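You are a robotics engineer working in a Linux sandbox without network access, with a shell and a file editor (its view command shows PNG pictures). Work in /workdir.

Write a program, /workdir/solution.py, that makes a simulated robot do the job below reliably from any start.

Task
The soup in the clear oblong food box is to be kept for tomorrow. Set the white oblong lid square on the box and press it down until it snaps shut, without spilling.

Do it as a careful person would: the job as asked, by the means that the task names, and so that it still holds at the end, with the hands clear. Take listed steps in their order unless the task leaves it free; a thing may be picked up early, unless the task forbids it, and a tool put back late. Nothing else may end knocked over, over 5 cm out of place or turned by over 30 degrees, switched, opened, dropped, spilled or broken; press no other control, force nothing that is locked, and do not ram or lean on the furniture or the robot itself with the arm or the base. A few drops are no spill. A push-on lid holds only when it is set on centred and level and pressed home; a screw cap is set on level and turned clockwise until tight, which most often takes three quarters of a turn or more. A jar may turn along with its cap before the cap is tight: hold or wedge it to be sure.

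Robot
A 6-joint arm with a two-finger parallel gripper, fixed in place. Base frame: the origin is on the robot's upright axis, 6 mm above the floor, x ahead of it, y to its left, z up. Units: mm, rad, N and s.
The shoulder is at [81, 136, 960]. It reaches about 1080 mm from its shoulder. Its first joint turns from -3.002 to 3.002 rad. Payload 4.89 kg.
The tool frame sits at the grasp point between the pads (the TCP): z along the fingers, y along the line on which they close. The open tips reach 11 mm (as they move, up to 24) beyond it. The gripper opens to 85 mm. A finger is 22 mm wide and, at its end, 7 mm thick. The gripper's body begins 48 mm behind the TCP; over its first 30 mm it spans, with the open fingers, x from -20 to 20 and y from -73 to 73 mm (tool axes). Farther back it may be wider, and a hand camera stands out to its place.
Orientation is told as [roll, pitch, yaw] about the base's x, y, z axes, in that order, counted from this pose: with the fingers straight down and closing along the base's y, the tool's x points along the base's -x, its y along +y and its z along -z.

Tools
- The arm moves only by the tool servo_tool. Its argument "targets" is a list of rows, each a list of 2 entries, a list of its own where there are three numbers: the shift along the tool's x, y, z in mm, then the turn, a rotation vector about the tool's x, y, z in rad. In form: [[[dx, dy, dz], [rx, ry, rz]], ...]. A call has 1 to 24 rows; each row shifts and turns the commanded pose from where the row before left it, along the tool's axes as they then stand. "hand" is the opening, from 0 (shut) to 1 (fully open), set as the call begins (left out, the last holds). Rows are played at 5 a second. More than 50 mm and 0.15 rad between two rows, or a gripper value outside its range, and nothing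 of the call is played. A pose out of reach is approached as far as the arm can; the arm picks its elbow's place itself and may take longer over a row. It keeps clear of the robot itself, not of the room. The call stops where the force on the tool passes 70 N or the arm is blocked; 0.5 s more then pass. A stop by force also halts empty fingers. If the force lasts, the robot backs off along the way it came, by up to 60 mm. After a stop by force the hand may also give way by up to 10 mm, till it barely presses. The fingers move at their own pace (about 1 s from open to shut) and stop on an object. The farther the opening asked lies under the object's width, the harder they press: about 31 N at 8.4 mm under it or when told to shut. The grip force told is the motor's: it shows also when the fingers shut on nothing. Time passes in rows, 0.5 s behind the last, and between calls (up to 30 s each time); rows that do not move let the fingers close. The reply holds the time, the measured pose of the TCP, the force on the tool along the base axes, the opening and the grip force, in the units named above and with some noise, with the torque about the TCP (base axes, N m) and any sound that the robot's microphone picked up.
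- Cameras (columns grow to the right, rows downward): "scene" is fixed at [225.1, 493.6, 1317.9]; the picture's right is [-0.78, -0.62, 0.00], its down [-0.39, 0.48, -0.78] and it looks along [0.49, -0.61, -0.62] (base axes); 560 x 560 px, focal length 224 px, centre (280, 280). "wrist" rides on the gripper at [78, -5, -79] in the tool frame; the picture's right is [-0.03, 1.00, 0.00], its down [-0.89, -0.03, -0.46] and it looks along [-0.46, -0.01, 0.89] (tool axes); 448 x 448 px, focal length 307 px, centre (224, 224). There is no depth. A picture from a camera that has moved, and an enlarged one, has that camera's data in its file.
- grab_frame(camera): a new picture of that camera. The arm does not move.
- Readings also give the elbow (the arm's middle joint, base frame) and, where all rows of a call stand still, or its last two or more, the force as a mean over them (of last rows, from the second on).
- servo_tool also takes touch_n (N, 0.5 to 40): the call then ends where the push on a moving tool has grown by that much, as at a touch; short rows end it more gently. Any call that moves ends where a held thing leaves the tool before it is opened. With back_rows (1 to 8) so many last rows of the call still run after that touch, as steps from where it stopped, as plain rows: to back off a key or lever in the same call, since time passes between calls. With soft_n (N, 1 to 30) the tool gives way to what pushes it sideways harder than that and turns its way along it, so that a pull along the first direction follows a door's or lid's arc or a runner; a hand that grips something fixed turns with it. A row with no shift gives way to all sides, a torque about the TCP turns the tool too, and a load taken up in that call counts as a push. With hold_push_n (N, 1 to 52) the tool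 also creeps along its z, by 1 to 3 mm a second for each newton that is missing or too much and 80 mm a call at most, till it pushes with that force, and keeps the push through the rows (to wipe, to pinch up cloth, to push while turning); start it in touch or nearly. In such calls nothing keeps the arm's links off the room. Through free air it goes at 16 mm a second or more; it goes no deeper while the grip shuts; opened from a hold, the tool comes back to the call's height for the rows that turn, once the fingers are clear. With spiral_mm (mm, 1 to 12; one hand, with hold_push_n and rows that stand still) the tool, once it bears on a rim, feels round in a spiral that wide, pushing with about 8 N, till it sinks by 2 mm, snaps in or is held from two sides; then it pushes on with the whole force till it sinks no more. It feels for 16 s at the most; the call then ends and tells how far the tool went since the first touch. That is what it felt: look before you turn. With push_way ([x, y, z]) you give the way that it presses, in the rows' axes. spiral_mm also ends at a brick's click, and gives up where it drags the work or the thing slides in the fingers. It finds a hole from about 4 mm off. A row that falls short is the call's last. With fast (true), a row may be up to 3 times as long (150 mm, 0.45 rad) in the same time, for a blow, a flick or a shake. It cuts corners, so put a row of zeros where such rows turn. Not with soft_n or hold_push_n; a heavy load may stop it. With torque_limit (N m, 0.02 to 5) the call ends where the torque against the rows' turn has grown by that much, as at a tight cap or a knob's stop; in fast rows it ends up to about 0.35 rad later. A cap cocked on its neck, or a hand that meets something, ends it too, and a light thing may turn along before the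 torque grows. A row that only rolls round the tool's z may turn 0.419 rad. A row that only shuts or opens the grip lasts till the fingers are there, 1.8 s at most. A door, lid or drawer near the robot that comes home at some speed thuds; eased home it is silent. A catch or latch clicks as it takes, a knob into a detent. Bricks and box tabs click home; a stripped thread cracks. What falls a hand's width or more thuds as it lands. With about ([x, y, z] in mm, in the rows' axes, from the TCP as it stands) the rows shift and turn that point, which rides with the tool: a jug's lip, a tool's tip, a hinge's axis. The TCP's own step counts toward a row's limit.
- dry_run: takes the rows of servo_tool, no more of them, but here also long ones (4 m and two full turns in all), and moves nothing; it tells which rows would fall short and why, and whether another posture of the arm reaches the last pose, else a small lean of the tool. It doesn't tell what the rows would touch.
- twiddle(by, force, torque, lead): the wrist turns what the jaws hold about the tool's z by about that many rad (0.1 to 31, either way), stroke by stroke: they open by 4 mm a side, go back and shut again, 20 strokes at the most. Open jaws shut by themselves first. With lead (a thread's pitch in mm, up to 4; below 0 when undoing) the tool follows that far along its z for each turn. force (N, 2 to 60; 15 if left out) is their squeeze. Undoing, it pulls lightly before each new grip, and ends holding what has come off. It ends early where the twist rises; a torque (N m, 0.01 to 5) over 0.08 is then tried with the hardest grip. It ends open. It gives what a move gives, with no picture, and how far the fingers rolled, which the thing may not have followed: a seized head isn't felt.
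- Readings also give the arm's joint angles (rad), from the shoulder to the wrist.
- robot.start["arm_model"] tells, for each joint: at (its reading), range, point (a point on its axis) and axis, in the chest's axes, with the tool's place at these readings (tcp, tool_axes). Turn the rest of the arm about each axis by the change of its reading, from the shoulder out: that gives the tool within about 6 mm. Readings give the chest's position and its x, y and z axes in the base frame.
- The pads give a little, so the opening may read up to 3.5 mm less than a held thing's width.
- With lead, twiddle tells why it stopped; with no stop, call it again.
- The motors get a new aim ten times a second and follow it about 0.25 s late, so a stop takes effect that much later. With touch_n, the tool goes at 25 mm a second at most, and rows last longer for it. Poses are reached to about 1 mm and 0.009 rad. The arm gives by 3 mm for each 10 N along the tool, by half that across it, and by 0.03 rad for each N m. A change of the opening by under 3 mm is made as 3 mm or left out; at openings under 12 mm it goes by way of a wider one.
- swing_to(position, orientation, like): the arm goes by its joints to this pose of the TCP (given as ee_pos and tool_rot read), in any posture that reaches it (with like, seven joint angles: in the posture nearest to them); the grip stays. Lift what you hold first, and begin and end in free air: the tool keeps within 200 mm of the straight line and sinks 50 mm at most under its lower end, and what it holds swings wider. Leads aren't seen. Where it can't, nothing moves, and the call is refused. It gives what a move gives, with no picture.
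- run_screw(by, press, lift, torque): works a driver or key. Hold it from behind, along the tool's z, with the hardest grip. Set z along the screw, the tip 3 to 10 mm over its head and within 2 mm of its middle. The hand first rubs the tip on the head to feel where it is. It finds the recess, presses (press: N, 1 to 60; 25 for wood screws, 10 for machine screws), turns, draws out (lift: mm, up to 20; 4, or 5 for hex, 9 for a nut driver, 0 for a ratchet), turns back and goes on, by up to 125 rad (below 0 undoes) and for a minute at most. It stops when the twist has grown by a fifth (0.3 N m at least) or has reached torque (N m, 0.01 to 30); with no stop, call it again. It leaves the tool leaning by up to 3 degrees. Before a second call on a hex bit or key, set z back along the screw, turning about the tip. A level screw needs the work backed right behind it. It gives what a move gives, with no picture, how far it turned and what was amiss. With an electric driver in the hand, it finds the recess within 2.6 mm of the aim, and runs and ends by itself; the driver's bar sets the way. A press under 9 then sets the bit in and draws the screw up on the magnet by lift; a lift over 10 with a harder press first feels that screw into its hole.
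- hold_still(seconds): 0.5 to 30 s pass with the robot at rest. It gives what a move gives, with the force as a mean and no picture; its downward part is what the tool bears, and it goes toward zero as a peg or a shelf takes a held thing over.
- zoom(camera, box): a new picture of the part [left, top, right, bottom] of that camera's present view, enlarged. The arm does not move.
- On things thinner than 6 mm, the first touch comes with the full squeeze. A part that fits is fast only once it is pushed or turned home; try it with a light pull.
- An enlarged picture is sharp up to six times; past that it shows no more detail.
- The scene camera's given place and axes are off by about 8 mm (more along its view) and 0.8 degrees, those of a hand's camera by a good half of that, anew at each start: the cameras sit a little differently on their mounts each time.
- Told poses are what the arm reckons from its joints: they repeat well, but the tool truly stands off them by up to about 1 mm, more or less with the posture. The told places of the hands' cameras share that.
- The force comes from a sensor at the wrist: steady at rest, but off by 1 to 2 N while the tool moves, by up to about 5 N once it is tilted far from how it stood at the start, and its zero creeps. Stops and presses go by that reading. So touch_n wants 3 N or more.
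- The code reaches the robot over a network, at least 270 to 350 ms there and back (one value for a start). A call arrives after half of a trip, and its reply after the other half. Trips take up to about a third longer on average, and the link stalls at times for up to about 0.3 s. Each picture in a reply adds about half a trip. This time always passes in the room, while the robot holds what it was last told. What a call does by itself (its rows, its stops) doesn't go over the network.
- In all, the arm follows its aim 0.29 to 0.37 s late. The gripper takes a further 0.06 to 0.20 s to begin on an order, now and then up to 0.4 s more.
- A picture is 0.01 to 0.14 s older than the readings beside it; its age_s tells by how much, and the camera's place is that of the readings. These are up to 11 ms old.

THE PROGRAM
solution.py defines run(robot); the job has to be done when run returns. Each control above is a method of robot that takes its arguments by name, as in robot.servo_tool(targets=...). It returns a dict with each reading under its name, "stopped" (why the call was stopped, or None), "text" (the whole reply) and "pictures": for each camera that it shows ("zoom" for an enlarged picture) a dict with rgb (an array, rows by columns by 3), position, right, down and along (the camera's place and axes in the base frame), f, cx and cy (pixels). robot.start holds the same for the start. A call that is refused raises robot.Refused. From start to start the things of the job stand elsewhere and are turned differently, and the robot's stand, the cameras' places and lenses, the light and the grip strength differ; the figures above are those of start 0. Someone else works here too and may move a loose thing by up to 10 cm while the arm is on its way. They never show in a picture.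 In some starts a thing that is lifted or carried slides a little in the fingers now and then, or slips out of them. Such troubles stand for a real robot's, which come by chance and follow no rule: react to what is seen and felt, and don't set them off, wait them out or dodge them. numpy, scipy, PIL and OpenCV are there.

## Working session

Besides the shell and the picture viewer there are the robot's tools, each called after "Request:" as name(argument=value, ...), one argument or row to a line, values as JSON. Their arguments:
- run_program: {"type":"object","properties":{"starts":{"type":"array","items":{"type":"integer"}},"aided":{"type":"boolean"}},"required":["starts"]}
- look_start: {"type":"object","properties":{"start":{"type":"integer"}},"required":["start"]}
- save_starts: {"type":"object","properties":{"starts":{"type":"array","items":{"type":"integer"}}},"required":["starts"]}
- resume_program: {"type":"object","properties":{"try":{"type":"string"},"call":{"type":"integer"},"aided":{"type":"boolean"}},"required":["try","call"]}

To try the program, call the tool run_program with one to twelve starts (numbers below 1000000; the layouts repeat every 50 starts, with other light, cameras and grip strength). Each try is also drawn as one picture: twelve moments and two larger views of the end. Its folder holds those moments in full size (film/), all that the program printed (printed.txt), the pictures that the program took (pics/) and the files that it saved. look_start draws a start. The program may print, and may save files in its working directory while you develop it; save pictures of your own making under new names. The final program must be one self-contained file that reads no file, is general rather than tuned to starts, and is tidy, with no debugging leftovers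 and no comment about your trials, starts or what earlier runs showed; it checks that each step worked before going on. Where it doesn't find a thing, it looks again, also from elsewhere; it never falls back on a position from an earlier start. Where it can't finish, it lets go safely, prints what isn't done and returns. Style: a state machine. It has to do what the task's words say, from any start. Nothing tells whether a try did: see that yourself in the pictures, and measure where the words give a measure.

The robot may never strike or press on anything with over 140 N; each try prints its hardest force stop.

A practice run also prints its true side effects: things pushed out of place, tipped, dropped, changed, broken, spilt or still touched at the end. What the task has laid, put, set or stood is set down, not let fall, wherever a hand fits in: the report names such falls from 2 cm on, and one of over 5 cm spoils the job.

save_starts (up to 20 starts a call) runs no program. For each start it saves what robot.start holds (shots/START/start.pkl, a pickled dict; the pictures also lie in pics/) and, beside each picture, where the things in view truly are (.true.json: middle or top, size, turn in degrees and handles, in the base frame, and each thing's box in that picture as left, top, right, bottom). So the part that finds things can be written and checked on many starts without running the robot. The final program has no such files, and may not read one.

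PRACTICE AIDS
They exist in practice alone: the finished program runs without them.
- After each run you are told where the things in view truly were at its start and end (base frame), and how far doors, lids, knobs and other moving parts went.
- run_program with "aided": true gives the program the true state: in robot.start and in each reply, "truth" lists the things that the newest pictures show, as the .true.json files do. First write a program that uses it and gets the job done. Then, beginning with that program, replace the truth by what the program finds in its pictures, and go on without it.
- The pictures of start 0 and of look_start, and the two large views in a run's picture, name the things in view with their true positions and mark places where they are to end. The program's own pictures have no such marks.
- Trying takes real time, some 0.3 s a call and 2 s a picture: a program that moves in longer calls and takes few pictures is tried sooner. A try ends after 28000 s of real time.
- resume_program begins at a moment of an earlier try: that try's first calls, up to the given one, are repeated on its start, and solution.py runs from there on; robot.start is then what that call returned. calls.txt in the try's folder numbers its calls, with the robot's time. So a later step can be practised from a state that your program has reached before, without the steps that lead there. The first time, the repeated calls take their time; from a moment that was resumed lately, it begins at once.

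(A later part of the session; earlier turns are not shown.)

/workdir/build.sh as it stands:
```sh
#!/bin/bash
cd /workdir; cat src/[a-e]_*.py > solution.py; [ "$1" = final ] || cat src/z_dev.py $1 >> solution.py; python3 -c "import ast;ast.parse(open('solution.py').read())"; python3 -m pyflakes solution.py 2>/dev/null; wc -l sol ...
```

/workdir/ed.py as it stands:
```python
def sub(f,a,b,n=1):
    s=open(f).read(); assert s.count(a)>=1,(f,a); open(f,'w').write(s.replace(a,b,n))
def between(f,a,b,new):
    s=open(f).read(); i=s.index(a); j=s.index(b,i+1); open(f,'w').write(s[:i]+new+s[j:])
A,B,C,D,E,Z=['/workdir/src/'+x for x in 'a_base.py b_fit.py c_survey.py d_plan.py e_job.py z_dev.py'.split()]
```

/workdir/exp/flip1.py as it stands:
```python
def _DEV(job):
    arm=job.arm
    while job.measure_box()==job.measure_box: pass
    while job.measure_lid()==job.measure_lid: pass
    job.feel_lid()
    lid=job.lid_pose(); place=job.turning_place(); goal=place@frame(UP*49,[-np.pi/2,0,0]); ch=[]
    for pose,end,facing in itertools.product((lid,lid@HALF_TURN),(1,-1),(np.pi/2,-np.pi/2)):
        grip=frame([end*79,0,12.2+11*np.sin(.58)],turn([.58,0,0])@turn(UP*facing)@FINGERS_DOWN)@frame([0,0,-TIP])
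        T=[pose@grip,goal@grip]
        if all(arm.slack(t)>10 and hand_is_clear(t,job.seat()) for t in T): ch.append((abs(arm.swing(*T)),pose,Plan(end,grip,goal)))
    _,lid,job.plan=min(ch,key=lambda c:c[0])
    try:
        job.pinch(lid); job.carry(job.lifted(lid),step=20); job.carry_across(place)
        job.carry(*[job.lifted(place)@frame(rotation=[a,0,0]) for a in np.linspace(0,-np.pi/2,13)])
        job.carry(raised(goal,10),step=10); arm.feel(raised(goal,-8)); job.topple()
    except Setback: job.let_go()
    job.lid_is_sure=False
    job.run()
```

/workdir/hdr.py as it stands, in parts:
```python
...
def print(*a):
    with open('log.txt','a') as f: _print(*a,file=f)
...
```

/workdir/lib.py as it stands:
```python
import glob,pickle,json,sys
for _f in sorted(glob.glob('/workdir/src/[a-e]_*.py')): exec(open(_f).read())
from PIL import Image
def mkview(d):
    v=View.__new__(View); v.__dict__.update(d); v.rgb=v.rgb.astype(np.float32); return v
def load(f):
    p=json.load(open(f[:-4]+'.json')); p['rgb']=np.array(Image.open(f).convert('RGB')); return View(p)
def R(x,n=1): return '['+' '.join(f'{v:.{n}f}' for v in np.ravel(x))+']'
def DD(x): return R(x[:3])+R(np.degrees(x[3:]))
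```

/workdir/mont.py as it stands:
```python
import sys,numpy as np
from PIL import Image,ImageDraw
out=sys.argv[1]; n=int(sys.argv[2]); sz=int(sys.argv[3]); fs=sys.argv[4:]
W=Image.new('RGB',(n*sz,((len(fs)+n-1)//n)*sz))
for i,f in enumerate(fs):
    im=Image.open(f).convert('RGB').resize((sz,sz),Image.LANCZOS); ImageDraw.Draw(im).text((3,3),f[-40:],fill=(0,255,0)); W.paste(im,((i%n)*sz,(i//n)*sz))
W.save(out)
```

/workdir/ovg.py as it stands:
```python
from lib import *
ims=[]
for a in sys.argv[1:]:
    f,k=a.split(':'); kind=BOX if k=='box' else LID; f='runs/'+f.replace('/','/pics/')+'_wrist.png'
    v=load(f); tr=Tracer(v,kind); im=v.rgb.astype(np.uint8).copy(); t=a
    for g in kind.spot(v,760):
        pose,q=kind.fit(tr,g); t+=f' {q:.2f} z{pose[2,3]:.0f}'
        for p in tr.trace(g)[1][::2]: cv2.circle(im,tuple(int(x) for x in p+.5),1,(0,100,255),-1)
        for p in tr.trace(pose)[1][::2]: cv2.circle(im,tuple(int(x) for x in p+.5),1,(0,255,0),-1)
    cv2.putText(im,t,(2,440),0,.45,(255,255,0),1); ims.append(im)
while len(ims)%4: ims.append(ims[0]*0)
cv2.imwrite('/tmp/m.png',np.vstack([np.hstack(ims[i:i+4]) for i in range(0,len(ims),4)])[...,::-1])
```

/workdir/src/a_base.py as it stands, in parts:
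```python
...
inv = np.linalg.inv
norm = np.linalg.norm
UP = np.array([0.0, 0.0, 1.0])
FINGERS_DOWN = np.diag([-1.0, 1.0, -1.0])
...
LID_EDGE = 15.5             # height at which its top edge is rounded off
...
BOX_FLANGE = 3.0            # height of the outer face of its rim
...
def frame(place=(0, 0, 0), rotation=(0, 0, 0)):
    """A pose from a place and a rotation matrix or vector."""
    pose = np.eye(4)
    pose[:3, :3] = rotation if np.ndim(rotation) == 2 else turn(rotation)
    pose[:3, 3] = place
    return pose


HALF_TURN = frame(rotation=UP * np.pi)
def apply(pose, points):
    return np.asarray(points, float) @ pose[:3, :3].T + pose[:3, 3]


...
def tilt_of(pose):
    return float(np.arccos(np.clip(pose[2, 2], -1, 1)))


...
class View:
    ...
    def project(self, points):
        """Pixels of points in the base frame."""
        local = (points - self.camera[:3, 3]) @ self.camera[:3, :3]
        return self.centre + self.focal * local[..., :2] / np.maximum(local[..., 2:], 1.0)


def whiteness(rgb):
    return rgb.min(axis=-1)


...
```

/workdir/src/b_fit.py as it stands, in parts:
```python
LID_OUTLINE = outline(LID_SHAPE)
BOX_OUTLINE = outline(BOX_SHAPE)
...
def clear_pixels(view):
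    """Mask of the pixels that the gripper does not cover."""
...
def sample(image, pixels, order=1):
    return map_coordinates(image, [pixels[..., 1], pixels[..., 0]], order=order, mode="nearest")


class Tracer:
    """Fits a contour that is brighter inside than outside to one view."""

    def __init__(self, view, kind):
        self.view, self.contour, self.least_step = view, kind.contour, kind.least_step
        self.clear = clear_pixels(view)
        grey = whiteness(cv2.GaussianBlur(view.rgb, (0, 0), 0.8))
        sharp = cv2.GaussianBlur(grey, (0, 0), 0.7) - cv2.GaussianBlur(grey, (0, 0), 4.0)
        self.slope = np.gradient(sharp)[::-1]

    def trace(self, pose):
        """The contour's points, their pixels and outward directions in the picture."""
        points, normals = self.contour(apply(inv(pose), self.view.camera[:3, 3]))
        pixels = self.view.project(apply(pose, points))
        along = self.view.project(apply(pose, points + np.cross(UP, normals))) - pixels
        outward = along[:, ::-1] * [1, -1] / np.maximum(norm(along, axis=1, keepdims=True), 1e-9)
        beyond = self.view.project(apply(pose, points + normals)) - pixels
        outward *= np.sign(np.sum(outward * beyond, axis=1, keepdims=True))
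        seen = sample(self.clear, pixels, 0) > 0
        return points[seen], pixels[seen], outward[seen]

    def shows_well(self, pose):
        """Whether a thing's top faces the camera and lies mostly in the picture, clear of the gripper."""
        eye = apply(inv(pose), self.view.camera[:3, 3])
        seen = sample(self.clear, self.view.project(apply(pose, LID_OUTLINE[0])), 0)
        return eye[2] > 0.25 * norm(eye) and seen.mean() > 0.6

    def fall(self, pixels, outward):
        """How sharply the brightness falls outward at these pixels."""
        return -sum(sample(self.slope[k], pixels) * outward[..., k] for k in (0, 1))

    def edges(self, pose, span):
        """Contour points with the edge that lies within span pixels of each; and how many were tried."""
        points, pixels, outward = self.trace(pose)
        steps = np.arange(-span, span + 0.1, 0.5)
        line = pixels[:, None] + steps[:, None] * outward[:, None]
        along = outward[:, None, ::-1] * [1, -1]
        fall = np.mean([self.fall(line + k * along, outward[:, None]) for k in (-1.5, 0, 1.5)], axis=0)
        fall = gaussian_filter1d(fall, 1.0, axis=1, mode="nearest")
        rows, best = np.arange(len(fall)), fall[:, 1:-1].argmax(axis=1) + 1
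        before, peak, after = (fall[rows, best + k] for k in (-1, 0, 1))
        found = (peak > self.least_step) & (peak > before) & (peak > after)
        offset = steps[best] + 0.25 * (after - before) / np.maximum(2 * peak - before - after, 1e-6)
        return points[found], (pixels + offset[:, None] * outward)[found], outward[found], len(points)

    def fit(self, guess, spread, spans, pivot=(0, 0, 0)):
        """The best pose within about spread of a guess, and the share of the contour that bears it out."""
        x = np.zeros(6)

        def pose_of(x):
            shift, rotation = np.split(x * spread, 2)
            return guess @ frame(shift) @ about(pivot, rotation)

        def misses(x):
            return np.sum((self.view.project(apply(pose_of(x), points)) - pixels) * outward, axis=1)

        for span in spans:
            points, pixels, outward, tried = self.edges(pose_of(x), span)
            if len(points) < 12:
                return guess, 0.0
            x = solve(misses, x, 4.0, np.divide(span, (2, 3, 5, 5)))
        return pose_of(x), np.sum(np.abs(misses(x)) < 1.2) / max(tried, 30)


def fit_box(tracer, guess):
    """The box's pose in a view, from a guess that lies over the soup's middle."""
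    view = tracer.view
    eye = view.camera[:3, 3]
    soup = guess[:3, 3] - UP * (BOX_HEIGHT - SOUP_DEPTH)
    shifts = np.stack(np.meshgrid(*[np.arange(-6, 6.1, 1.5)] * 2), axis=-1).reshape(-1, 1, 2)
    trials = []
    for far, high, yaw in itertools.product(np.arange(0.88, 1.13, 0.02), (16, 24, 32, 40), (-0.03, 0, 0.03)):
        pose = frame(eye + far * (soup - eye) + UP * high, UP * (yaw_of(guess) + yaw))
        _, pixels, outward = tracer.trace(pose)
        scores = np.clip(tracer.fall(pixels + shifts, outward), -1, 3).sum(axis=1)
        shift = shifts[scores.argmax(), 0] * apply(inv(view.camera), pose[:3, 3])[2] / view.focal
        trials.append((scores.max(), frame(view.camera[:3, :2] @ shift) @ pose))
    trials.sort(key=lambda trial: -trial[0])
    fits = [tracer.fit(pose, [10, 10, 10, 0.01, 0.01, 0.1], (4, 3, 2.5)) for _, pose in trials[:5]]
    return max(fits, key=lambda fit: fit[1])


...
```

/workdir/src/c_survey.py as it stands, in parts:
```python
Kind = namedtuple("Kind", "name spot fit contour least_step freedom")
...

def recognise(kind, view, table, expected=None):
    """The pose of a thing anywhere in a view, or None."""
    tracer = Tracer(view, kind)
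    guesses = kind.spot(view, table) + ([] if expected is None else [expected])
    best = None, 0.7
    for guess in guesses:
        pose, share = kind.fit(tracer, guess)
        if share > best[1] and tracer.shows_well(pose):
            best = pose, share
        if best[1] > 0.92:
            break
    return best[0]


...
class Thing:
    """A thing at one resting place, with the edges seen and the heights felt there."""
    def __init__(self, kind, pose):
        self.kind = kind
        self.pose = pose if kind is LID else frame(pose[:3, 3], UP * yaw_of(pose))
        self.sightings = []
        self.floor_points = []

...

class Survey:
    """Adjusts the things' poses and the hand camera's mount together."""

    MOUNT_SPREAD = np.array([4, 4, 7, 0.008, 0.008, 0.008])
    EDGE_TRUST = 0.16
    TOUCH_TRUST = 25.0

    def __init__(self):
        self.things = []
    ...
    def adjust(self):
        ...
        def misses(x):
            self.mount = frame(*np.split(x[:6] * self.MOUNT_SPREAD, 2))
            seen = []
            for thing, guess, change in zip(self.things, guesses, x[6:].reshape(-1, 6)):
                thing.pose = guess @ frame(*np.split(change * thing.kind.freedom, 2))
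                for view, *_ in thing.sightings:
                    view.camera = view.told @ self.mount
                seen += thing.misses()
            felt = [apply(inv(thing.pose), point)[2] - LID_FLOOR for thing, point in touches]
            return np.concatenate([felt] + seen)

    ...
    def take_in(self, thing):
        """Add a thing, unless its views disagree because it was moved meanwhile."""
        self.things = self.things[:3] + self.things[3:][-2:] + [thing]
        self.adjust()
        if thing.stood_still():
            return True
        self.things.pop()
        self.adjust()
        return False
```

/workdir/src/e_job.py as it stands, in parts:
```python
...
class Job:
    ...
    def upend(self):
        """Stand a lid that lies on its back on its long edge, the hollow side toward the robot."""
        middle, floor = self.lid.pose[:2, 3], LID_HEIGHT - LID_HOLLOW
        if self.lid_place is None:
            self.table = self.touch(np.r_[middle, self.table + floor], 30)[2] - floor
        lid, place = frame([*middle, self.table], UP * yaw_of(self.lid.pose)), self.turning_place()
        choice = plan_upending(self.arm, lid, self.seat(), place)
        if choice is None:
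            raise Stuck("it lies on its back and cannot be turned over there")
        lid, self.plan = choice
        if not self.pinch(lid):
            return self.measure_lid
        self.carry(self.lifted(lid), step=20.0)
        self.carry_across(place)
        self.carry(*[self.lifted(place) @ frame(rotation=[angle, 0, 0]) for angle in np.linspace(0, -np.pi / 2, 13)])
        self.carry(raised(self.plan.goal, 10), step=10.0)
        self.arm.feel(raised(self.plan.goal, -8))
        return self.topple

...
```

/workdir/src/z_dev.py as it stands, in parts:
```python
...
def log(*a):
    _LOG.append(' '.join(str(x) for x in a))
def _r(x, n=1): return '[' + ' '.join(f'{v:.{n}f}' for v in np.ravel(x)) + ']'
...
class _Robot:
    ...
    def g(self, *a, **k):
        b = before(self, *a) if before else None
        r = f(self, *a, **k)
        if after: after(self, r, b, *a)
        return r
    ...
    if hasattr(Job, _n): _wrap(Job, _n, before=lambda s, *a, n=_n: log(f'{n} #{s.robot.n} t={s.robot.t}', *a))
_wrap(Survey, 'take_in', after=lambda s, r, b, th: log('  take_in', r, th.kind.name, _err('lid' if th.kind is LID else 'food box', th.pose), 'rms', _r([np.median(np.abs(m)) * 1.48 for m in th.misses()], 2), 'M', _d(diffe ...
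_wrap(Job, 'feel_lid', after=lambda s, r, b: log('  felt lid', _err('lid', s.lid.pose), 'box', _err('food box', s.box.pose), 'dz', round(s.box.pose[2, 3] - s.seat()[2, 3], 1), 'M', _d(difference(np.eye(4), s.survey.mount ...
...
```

```bash
cd /workdir && grep -A22 "felt lid" runs/025_start10/log.txt | head -22 | cut -c1-140; grep -A16 "felt lid" runs/025_start0/log.txt | head -16 | cut -c1-140; ls runs/025_start10/film
```

```text
  felt lid [838 -162 770] tilt 3 err [-0.6 0.3 -0.3] -0.3 slope [-0.060 0.005] box [912 125 787] tilt 0 err [-0.9 -0.6 0.1] 0.2 slope [0.000
    #23 18 {'hand': 0.28} [780.5 -100.5 824.9] [-0.072 0.578 0.880] F [-0.9 1.7 0.7] gap 24.1 0.1
    #25 8 {'touch_n': 3.0} [780.7 -101.4 800.6] [-0.072 0.578 0.880] F [-1.5 1.7 1.0] gap 24.1 0.0
    #26 5 {} [781.2 -102.0 795.2] [-0.073 0.580 0.878] F [-1.6 2.1 2.7] gap 24.1 0.0
    #27 2 {'hand': 0.0} [781.4 -101.8 795.7] [-0.077 0.579 0.876] F [-1.5 2.5 4.3] gap 12.0 60.7
    #28 3 {} [781.2 -101.8 809.1] [-0.070 0.586 0.881] F [-1.3 1.9 -0.9] gap 12.0 60.9
    #29 5 {} [781.3 -102.1 877.1] [-0.068 0.586 0.882] F [-1.1 2.0 -0.6] gap 12.0 60.2
    #30 22 {} [898.8 -94.7 880.0] [0.038 0.244 -0.190] F [-1.4 0.8 0.0] gap 12.0 60.9
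    #31 14 {} [855.9 -84.8 851.8] [-0.005 -0.989 -0.201] F [1.3 1.3 -1.2] gap 12.0 60.5
    #32 4 {} [855.7 -84.9 828.7] [0.005 -0.993 -0.211] F [1.8 1.5 -0.4] gap 12.0 60.8
    #33 24 {'touch_n': 3.0} [857.3 -94.6 825.8] [0.126 -0.710 -0.420] F [1.3 1.0 0.9] gap 12.3 60.4
  #33 STOP stopped in row 9: the force on the tool changed by as much as was aske [] [1.3 1.0 0.9]
topple #33 t=80.4
    #34 2 {'hand': 0.28} [857.6 -94.2 825.9] [0.127 -0.714 -0.419] F [1.4 0.9 0.1] gap 23.5 0.0
    #35 7 {} [825.5 -87.3 863.2] [0.127 -0.714 -0.419] F [1.7 1.0 -0.4] gap 23.5 0.0
    #36 16 {'hand': 0.0} [909.2 -176.0 867.5] [0.003 -0.005 -0.199] F [-0.7 -0.1 0.3] gap 0.0 48.7
    #37 12 {} [856.3 -165.4 867.5] [0.003 -0.005 -0.199] F [0.5 -0.4 -0.2] gap 0.0 48.9
measure_box #37 t=92.2
    #38 11 {'hand': 1.0} [917.1 131.9 1017.9] [0.000 -0.040 0.155] F [0.5 -0.2 -0.5] gap 85.1 0.0
    #41 16 {'hand': 1.0} [867.3 107.1 941.4] [0.004 0.003 -1.757] F [-0.3 0.1 0.4] gap 85.1 0.0
    #43 16 {'hand': 1.0} [920.2 171.1 926.2] [0.002 0.000 0.147] F [-0.1 0.3 0.2] gap 85.1 0.1
    #45 16 {'hand': 1.0} [933.8 164.4 942.1] [-0.019 0.005 2.044] F [-0.3 0.1 -0.3] gap 85.1 0.1
  felt lid [906 -102 767] tilt 3 err [-0.5 -0.2 0.3] -0.1 slope [-0.058 -0.003] box [908 376 784] tilt 0 err [-1.0 0.1 -0.1] 0.5 slope [0.00
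    #23 24 {'hand': 0.28} [896.7 -169.8 873.2] [0.236 0.466 -2.678] F [-1.2 0.8 -0.7] gap 24.0 0.1
    #24 6 {'hand': 0.28} [896.1 -178.3 831.3] [0.070 0.583 -3.051] F [-0.4 -0.4 -0.4] gap 24.0 0.0
    #26 7 {'touch_n': 3.0} [895.8 -179.6 807.8] [0.070 0.583 -3.049] F [-0.6 0.1 -0.4] gap 24.0 0.1
    #27 6 {} [896.0 -179.6 802.2] [0.070 0.585 -3.051] F [0.1 0.2 1.1] gap 24.0 0.1
    #28 2 {'hand': 0.0} [895.7 -179.7 802.6] [0.068 0.587 -3.051] F [0.2 0.8 2.6] gap 12.0 30.5
    #29 3 {} [896.0 -180.4 816.5] [0.070 0.585 -3.049] F [-0.6 0.6 -0.7] gap 12.0 30.3
    #30 5 {} [896.1 -180.3 883.9] [0.063 0.581 -3.054] F [-0.6 0.2 -1.3] gap 12.0 30.9
    #31 24 {} [997.0 -124.9 876.9] [0.272 0.557 -1.508] F [-0.9 0.5 -0.5] gap 12.0 31.1
    #32 24 {} [962.8 -33.3 878.2] [0.106 0.042 -0.204] F [-0.4 0.7 -0.3] gap 12.0 30.3
    #33 4 {} [955.8 -30.7 878.2] [0.047 0.054 -0.106] F [-0.2 -0.2 -0.8] gap 12.0 30.7
    #34 14 {} [917.0 -25.0 850.0] [0.004 -0.990 -0.124] F [-1.1 0.7 -0.5] gap 12.0 30.8
    #35 4 {} [917.3 -24.8 826.3] [0.004 -0.990 -0.124] F [-1.4 1.1 -0.7] gap 12.0 30.6
    #36 24 {'touch_n': 3.0} [919.9 -34.2 824.3] [0.139 -0.681 -0.352] F [-1.5 0.9 -0.6] gap 12.5 30.8
  #36 STOP stopped in row 9: the force on the tool changed by as much as was aske [] [-1.5 0.9 -0.6]
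topple #36 t=95.7
00_0s.png
01_15s.png
02_26s.png
03_45s.png
04_61s.png
05_78s.png
06_92s.png
07_121s.png
08_148s.png
09_175s.png
10_197s.png
11_222s.png
```

View /workdir/runs/025_start10/film.png

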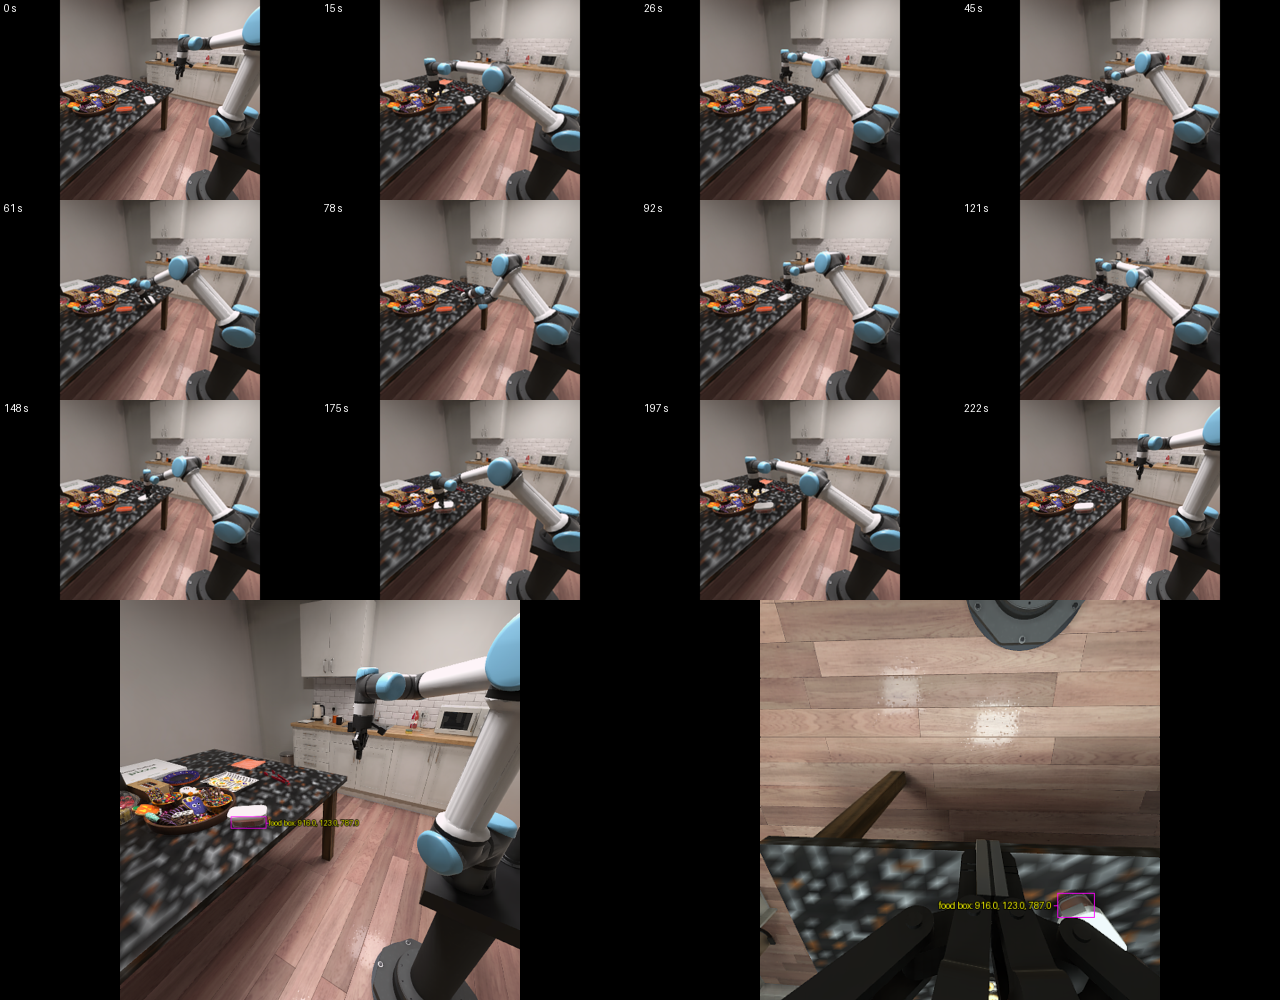

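```bash
cd /workdir && sed -i 's/arm.feel(raised(goal,-8))/arm.feel(raised(arm.aim,-18))/' exp/flip1.py && sed -i 's/self.arm.feel(raised(self.plan.goal, -8))/self.arm.feel(raised(self.arm.aim, -18))/' src/e_job.py && ./build.sh exp/flip1.py; grep -n -E "grip change|plan" runs/025_start0/log.txt | cut -c1-200; ls runs/025_start0/pics | grep png | tail -12 | tr '\n' ' '
```

```text
1131 solution.py
60:  plan (1, '[14.0 43.0 11.7]', '[0.00 -0.08]', 50, 8, 2.22) 0.0s
66:  grip change [0.0 0.0 0.0][-0.0 0.0 0.0] share 0.53 gap 12.0 30.4 [987 -132 782] tilt 3 err [-0.3 -0.2 0.1] -0.5 slope [0.057 -0.002]
70:  grip change [0.0 0.0 0.0][-0.0 0.0 -0.0] share 0.53 gap 12.0 30.6 [906 375 846] tilt 0 err [-0.2 0.1 -0.2] -0.5 slope [0.002 -0.000]
075_wrist.png 077_wrist.png 080_wrist.png 085_zoom.png 087_wrist.png 093_wrist.png 097_wrist.png 098_zoom.png 113_wrist.png 115_wrist.png 118_wrist.png 120_wrist.png 
```

Request:
run_program(
  starts=[10,28,0],
  aided=true,
)

```text
start 10: the program ran to its end; ended at 931 s after 367 calls; force stops 0; side effects: none; picture: runs/026_start10/film.png
truly, at the start (base frame, mm): food box middle [912.0, 125.0, 787.0], turned 40.0 degrees; lid middle [838.0, -162.0, 770.0], turned -37.0 degrees
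truly, at the end (base frame, mm): food box middle [912.0, 125.0, 787.0], turned 40.0 degrees; lid middle [816.0, -158.0, 765.0], turned -101.0 degrees
Not done: the lid is not snapped shut on the box, because the step 'measure_lid' keeps failing.

start 28: the program ran to its end; ended at 380 s after 158 calls; force stops 0; side effects: none; picture: runs/026_start28/film.png
truly, at the start (base frame, mm): food box middle [896.0, 125.0, 790.0], turned 116.0 degrees; lid middle [797.0, -209.0, 773.0], turned -87.0 degrees
truly, at the end (base frame, mm): food box middle [899.0, 129.0, 790.0], turned 116.0 degrees
The lid is on the box and has snapped shut.

start 0: the program ran to its end; ended at 316 s after 125 calls; force stops 0; side effects: none; picture: runs/026_start0/film.png
truly, at the start (base frame, mm): food box middle [908.0, 376.0, 784.0], turned -163.0 degrees
truly, at the end (base frame, mm): food box middle [910.0, 380.0, 784.0], turned -163.0 degrees
The lid is on the box and has snapped shut.
```

```bash
cd /workdir && python3 sm.py runs/026*
```

```text
026_start0 B L f TOPPLE B L <tilt 180 err -0.2 -0.4 2.9 0.4> UPEND TOPPLE L f G {14,0,-0.08} (grip 0.57 0.0) c (grip 0.57 0.0) S -7.9 r L P snap11 DONE (125 calls)
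026_start10 B L f TOPPLE B L inconsistent L inconsistent L inconsistent L inconsistent L inconsistent L inconsistent L inconsistent L inconsistent L inconsistent L inconsistent L inconsistent L inconsistent L inconsistent L inconsistent L inconsistent L inconsistent L inconsistent L inconsistent L inconsistent L inconsistent L inconsistent L inconsistent L inconsistent L inconsistent L inconsistent L inconsistent L inconsistent L inconsistent L inconsistent L inconsistent L inconsistent L inconsistent L inconsistent L inconsistent L inconsistent L inconsistent L inconsistent L inconsistent L inconsistent L inconsistent GIVEUP#366 the step 'measure_lid' keeps failing (367 calls)
026_start28 B L f TOPPLE B L <tilt 180 err 0.2 0.1 10.4 0.5> G RECOVER#61 r L inconsistent L <tilt 180 err -0.3 -0.3 2.0 0.3> UPEND TOPPLE L f G B G c S -7.5 r L P snap20 DONE (158 calls)
```

```bash
cd /workdir && grep "take_in" runs/026_start10/log.txt | sed -n 4,7p | cut -c1-150; grep "take_in" runs/026_start28/log.txt | sed -n 4,6p | cut -c1-150; ls runs/026_start10/pics | grep png | sed -n 20,30p | tr '\n' ' '; ls runs/026_start28/pics | grep png | sed -n 20,34p | tr '\n' ' '; python3 ovg.py $(ls runs/026_start10/pics | grep wrist.png | tail -4 | sed 's/_wrist.png/:lid/; s/^/026_start10\//') $(ls runs/026_start28/pics | grep wrist.png | sed -n 15,22p | sed 's/_wrist.png/:lid/; s/^/026_start28\//')
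```

```text
  take_in False lid [816 -158 765] tilt 180 err [-0.0 0.7 2.1] -0.4 slope [-0.001 0.002] rms [0.30 0.20 0.49 0.18] M [-3.2 2.0 6.1][-0.0 -0.5 -0.3]
  take_in False lid [816 -158 765] tilt 180 err [0.2 1.9 2.2] -0.5 slope [-0.011 0.001] rms [0.61 0.67 0.66 0.32] M [-3.2 2.0 6.1][-0.0 -0.5 -0.3]
  take_in False lid [816 -158 765] tilt 180 err [0.3 2.3 2.0] -0.4 slope [-0.012 0.002] rms [0.65 0.44 0.77 0.27] M [-3.2 2.0 6.1][-0.0 -0.5 -0.3]
  take_in False lid [816 -158 765] tilt 180 err [0.1 1.5 2.2] -0.5 slope [-0.010 -0.003] rms [0.44 0.77 0.56 0.25] M [-3.2 2.0 6.1][-0.0 -0.5 -0.3]
  take_in True lid [776 -204 768] tilt 180 err [0.2 0.1 10.4] 0.5 slope [0.008 0.218] rms [0.40 1.28 0.57 0.58] M [-1.0 0.6 -3.5][0.2 0.2 0.1]
  take_in False lid [776 -204 768] tilt 180 err [-0.1 0.8 2.2] 0.2 slope [-0.008 -0.006] rms [0.71 3.46 0.42 0.23] M [-1.0 0.6 -3.5][0.2 0.2 0.1]
  take_in True lid [776 -204 768] tilt 180 err [-0.3 -0.3 2.0] 0.3 slope [0.004 -0.001] rms [0.42 0.25 0.35 0.29] M [-0.9 0.8 -3.5][0.2 0.2 0.1]
063_wrist.png 066_wrist.png 068_wrist.png 071_wrist.png 073_wrist.png 076_wrist.png 078_wrist.png 081_wrist.png 083_wrist.png 086_wrist.png 088_wrist.png 065_wrist.png 067_wrist.png 070_wrist.png 072_wrist.png 076_wrist.png 086_wrist.png 088_wrist.png 091_wrist.png 093_wrist.png 096_wrist.png 098_wrist.png 101_wrist.png 103_wrist.png 106_wrist.png 124_wrist.png 
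```

View /tmp/m.png

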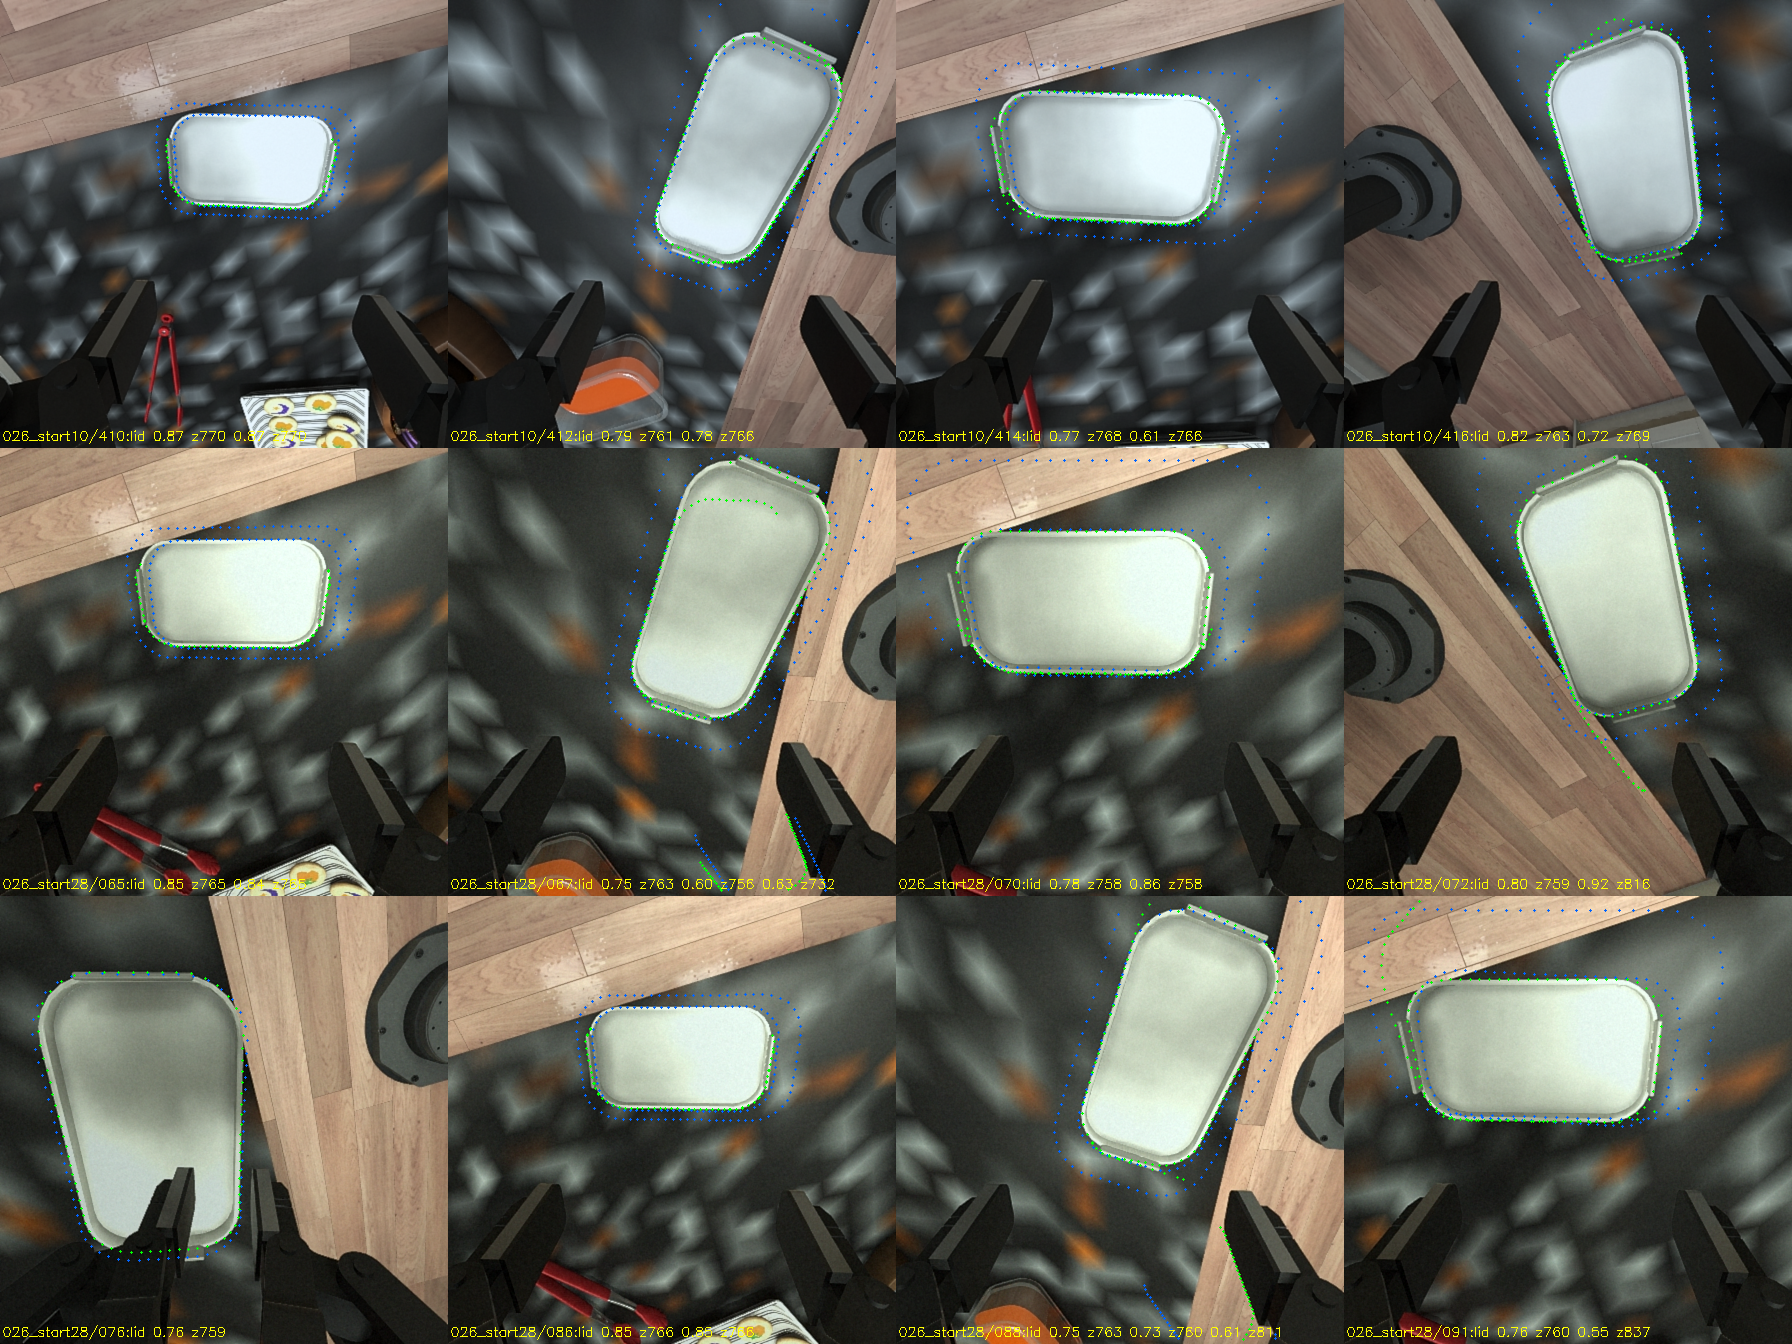

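```bash
cd /workdir && python3 - <<'EOF'
from ed import *
between(B,"class Tracer","    def fit(self",'''class Tracer:
    """Fits a contour that is brighter inside than outside to one view."""

    def __init__(self, view, kind):
        self.view, self.kind = view, kind
        self.clear = clear_pixels(view)
        grey = whiteness(cv2.GaussianBlur(view.rgb, (0, 0), 0.8))
        sharp = cv2.GaussianBlur(grey, (0, 0), 0.7) - cv2.GaussianBlur(grey, (0, 0), 4.0)
        self.slope = np.gradient(sharp)[::-1]

    def eye(self, pose):
        return apply(inv(pose), self.view.camera[:3, 3])

    def contour(self, pose):
        return self.kind.contour(self.eye(pose))

    def trace(self, pose, points, normals):
        """The points' pixels, their outward directions in the picture, and which of them are in view."""
        pixels = self.view.project(apply(pose, points))
        along = self.view.project(apply(pose, points + np.cross(UP, normals))) - pixels
        outward = along[:, ::-1] * [1, -1] / np.maximum(norm(along, axis=1, keepdims=True), 1e-9)
        beyond = self.view.project(apply(pose, points + normals)) - pixels
        outward *= np.sign(np.sum(outward * beyond, axis=1, keepdims=True))
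        return pixels, outward, sample(self.clear, pixels, 0) > 0

    def fall(self, pixels, outward):
        """How sharply the brightness falls outward at these pixels."""
        return -sum(sample(self.slope[k], pixels) * outward[..., k] for k in (0, 1))

    def search(self, pixels, outward, span):
        """The strongest edge within span of each pixel, and whether there is one."""
        steps = np.arange(-span, span + 0.1, 0.5)
        line = pixels[:, None] + steps[:, None] * outward[:, None]
        along = outward[:, None, ::-1] * [1, -1]
        fall = np.mean([self.fall(line + k * along, outward[:, None]) for k in (-1.5, 0, 1.5)], axis=0)
        fall = gaussian_filter1d(fall, 1.0, axis=1, mode="nearest")
        rows, best = np.arange(len(fall)), fall[:, 1:-1].argmax(axis=1) + 1
        before, peak, after = (fall[rows, best + k] for k in (-1, 0, 1))
        offset = steps[best] + 0.25 * (after - before) / np.maximum(2 * peak - before - after, 1e-6)
        found = (peak > self.kind.least_step) & (peak > before) & (peak > after)
        return pixels + offset[:, None] * outward, found

    def edges(self, pose, span):
        """The contour's points that have an edge within span pixels, that edge, and its outward direction."""
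        points, normals = self.contour(pose)
        pixels, outward, seen = self.trace(pose, points, normals)
        pixels, found = self.search(pixels, outward, span)
        return [values[seen & found] for values in (points, pixels, outward)]

    def support(self, pose):
        """The share of the outline in view along which an edge shows, at the top or foot of the outer wall."""
        points, normals = self.kind.outline
        shown = []
        for height in self.kind.wall:
            pixels, outward, seen = self.trace(pose, points + UP * height, normals)
            shown.append(self.search(pixels, outward, 2.0)[1])
        wall_seen = np.sum((self.eye(pose) - points) * normals, axis=1) > 0
        return np.sum(seen & (shown[0] & wall_seen | shown[1])) / max(seen.sum(), 30)

    def shows_well(self, pose):
        """Whether a thing's top faces the camera and lies mostly in the picture, clear of the gripper."""
        eye = self.eye(pose)
        return eye[2] > 0.25 * norm(eye) and self.trace(pose, *self.kind.outline)[2].mean() > 0.6

''')
sub(B,"points, pixels, outward, tried = self.edges","points, pixels, outward = self.edges")
sub(B,"np.sum(np.abs(misses(x)) < 1.2) / max(tried, 30)","self.support(pose_of(x))")
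sub(B,"and the share of the contour that bears it out","and its support")
sub(B,"""        _, pixels, outward = tracer.trace(pose)
        scores = np.clip(tracer.fall(pixels + shifts, outward), -1, 3).sum(axis=1)""","""        pixels, outward, seen = tracer.trace(pose, *tracer.contour(pose))
        scores = np.clip(tracer.fall(pixels[seen] + shifts, outward[seen]), -1, 3).sum(axis=1)""")
between(C,"Kind = ","\n\n\ndef recognise",'''Kind = namedtuple("Kind", "name spot fit outline wall contour least_step freedom")
BOX = Kind("box", spot_box, fit_box, BOX_OUTLINE, (-BOX_FLANGE, 0), box_contour, 0.8, [50, 50, 50, 0, 0, 0.5])
LID = Kind("lid", spot_lid, fit_lid, LID_OUTLINE, (0, LID_EDGE), lid_contour, 2.0, [50, 50, 50, 0.5, 0.5, 0.5])''')
between(C,"        self.sightings = []","class Survey",'''        self.tracers, self.sightings = [], []
        self.floor_points = []

    def add(self, view, pose):
        if pose[:3, 0] @ self.pose[:3, 0] < 0:
            pose = pose @ HALF_TURN
        self.tracers.append(Tracer(view, self.kind))
        self.sightings.append(self.tracers[-1].edges(pose, 2.5))

    def retrace(self, span):
        self.sightings = [tracer.edges(self.pose, span) for tracer in self.tracers]

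    def misses(self):
        """For each view, how far its edges lie from the contour, in pixels."""
        return [np.sum((tracer.view.project(apply(self.pose, points)) - pixels) * outward, axis=1)
                for tracer, (points, pixels, outward) in zip(self.tracers, self.sightings)]

    def stood_still(self):
        return min(tracer.support(self.pose) for tracer in self.tracers) > 0.65


''')
sub(C,"""                for view, *_ in thing.sightings:
                    view.camera = view.told @ self.mount""","""                for tracer in thing.tracers:
                    tracer.view.camera = tracer.view.told @ self.mount""")
sub(C,"""        self.adjust()
        if thing.stood_still():""","""        self.adjust()
        thing.retrace(2.5)
        self.adjust()
        if thing.stood_still():""")
sub(Z,"'rms', _r([np.median(np.abs(m)) * 1.48 for m in th.misses()], 2)","'sup', _r([t.support(th.pose) for t in th.tracers], 2)")
s=open('ovg.py').read().replace("tr.trace(g)[1]","tr.trace(g,*tr.contour(g))[0]").replace("tr.trace(pose)[1]","tr.trace(pose,*tr.contour(pose))[0]"); open('ovg.py','w').write(s)
EOF
cat > t12.py <<'EOF'
# replay every measure_* step of runs offline
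from lib import *
import re,multiprocessing as mp
cv2.setNumThreads(1)
def groups(d):
    calls=[l.split() for l in open(d+'/calls.txt')]; calls=[(int(c[0]),c[3]) for c in calls if c and c[0].isdigit() and c[3] in('grab_frame','zoom')]
    pics=[f for f in sorted(glob.glob(d+'/pics/*.png')) if '/000_' not in f]; pic=dict(zip([c[0] for c in calls],pics))
    G=[]; cur=None
    for l in open(d+'/log.txt'):
        if l.startswith('measure_'): cur=[]
        elif l.startswith('    #') and cur is not None:
            n=int(l.split()[0][1:]); v=[[float(x) for x in g.split()] for g in re.findall(r'\[(.*?)\]',l)]
            if 'wrist' in pic.get(n+1,''): cur.append((pic[n+1],frame(v[0],Rotation.from_euler('xyz',v[1]).as_matrix()@FINGERS_DOWN)))
        elif l.startswith('  take_in') and cur is not None:
            m=re.search(r'take_in \w+ (\w+) \[(.*?)\] tilt (\d+)',l); G.append((BOX if m[1]=='box' else LID,np.array(m[2].split(),float),int(m[3]),cur[-4:])); cur=None
    return G
def one(d):
    S=Survey(); out=[]; G=groups(d)[:12]; table=G[0][1][2]-30.2
    for kind,c,tilt,views in G:
        th=None
        for f,tool in views:
            v=load(f); v.tool,v.gap=tool,85; v.camera=v.told@S.mount
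            p=recognise(kind,v,table,th and th.pose)
            if p is None: continue
            th=th or Thing(kind,p); th.add(v,p)
        if th is None or len(th.tracers)<3: out.append((views[0][0],kind.name,tilt,None,np.zeros(3),0,[0])); continue
        ok=S.take_in(th); e=apply(th.pose,[0,0,8.3 if kind is LID else -30.2])-c
        out.append((views[0][0],kind.name,tilt,ok,e,np.degrees(tilt_of(th.pose))-tilt%180,[t.support(th.pose) for t in th.tracers]))
    return out
if __name__=='__main__':
    O=sum(mp.Pool(2).map(one,[d for n in sys.argv[1:] for d in sorted(glob.glob(f'runs/{n}*'))],1),[])
    for k in sorted({(o[1],o[2] if o[2] in(0,3,180) else 20) for o in O}):
        Q=[o for o in O if (o[1],o[2] if o[2] in(0,3,180) else 20)==k]
        print(k,len(Q),'ok',sum(bool(o[3]) for o in Q),'xy rms',R(np.sqrt(np.mean([o[4][:2]**2 for o in Q],0)),2),'minsup',R(np.percentile([min(o[6]) for o in Q],[0,10,50]),2))
    for o in O:
        if not o[3] or norm(o[4][:2])>2 or abs(o[5])>1.5 or len(o[6])<4: print(o[0],*o[1:4],R(o[4]),round(o[5],1),R(o[6],2))
EOF
time OMP_NUM_THREADS=1 python3 t12.py 026 019_start13 025_start27 021_start3 023
```

```text
('box', 0) 39 ok 39 xy rms [0.45 0.73] minsup [0.78 0.91 0.97]
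('lid', 0) 16 ok 16 xy rms [0.40 0.48] minsup [0.94 0.97 1.00]
('lid', 3) 37 ok 37 xy rms [0.38 0.61] minsup [0.88 0.98 1.00]
('lid', 20) 4 ok 4 xy rms [0.44 0.31] minsup [0.68 0.75 0.94]
('lid', 180) 14 ok 14 xy rms [0.18 1.27] minsup [0.72 0.74 0.79]
runs/026_start10/pics/063_wrist.png lid 180 True [0.2 2.3 2.0] 0.8 [0.76 0.72 0.77 0.86]
runs/026_start10/pics/122_wrist.png lid 180 True [0.5 2.4 1.5] 1.0 [0.76 0.76 0.79 0.89]
real	0m57.036s
user	1m49.472s
sys	0m1.799s
```

```bash
cd /workdir && cat > t13.py <<'EOF'
from lib import *
import re,multiprocessing as mp
cv2.setNumThreads(1)
def one(d):
    L=open(d+'/log.txt').read(); out=[]
    b=np.array(re.search(r'take_in \w+ box \[(.*?)\]',L)[1].split(),float); l=np.array(re.search(r'take_in \w+ lid \[(.*?)\]',L)[1].split(),float)
    for f in sorted(glob.glob(d+'/pics/*wrist.png')):
        v=load(f)
        if v.camera[2,3]<b[2]+135: break
        for kind,c in ((BOX,b),(LID,l)):
            tr=Tracer(v,kind)
            for g in kind.spot(v,760):
                p,q=kind.fit(tr,g)
                if tr.shows_well(p) and norm(p[:2,3]-c[:2])>25: out.append((round(q,2),kind.name,f[5:-10],int(norm(p[:2,3]-c[:2])),int(p[2,3]-b[2]+30)))
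    return out
if __name__=='__main__':
    O=sum(mp.Pool(2).map(one,[d for n in sys.argv[1:] for d in sorted(glob.glob(f'runs/{n}_*'))]),[])
    print(len(O)); [print(o) for o in sorted(O)[::-1][:12]]
EOF
OMP_NUM_THREADS=1 python3 t13.py 016 019 023; python3 mont.py /tmp/m.png 3 400 runs/025_start0/pics/0{87,93,97}_wrist.png
```

```text
64
(np.float64(0.89), 'lid', '023_start28/pics/000', 54, -52)
(np.float64(0.86), 'lid', '023_start28/pics/000', 63, -60)
(np.float64(0.86), 'lid', '019_start6/pics/018', 344, -13)
(np.float64(0.84), 'box', '023_start16/pics/000', 47, 23)
(np.float64(0.82), 'box', '016_start10/pics/018', 33, 40)
(np.float64(0.8), 'lid', '019_start8/pics/000', 63, 37)
(np.float64(0.8), 'box', '023_start24/pics/019', 39, 35)
(np.float64(0.79), 'lid', '023_start23/pics/000', 342, -82)
(np.float64(0.74), 'lid', '023_start20/pics/007', 169, 12)
(np.float64(0.74), 'lid', '023_start16/pics/000', 403, -3)
(np.float64(0.72), 'lid', '016_start5/pics/000', 477, 10)
(np.float64(0.71), 'box', '019_start17/pics/000', 108, -14)
```

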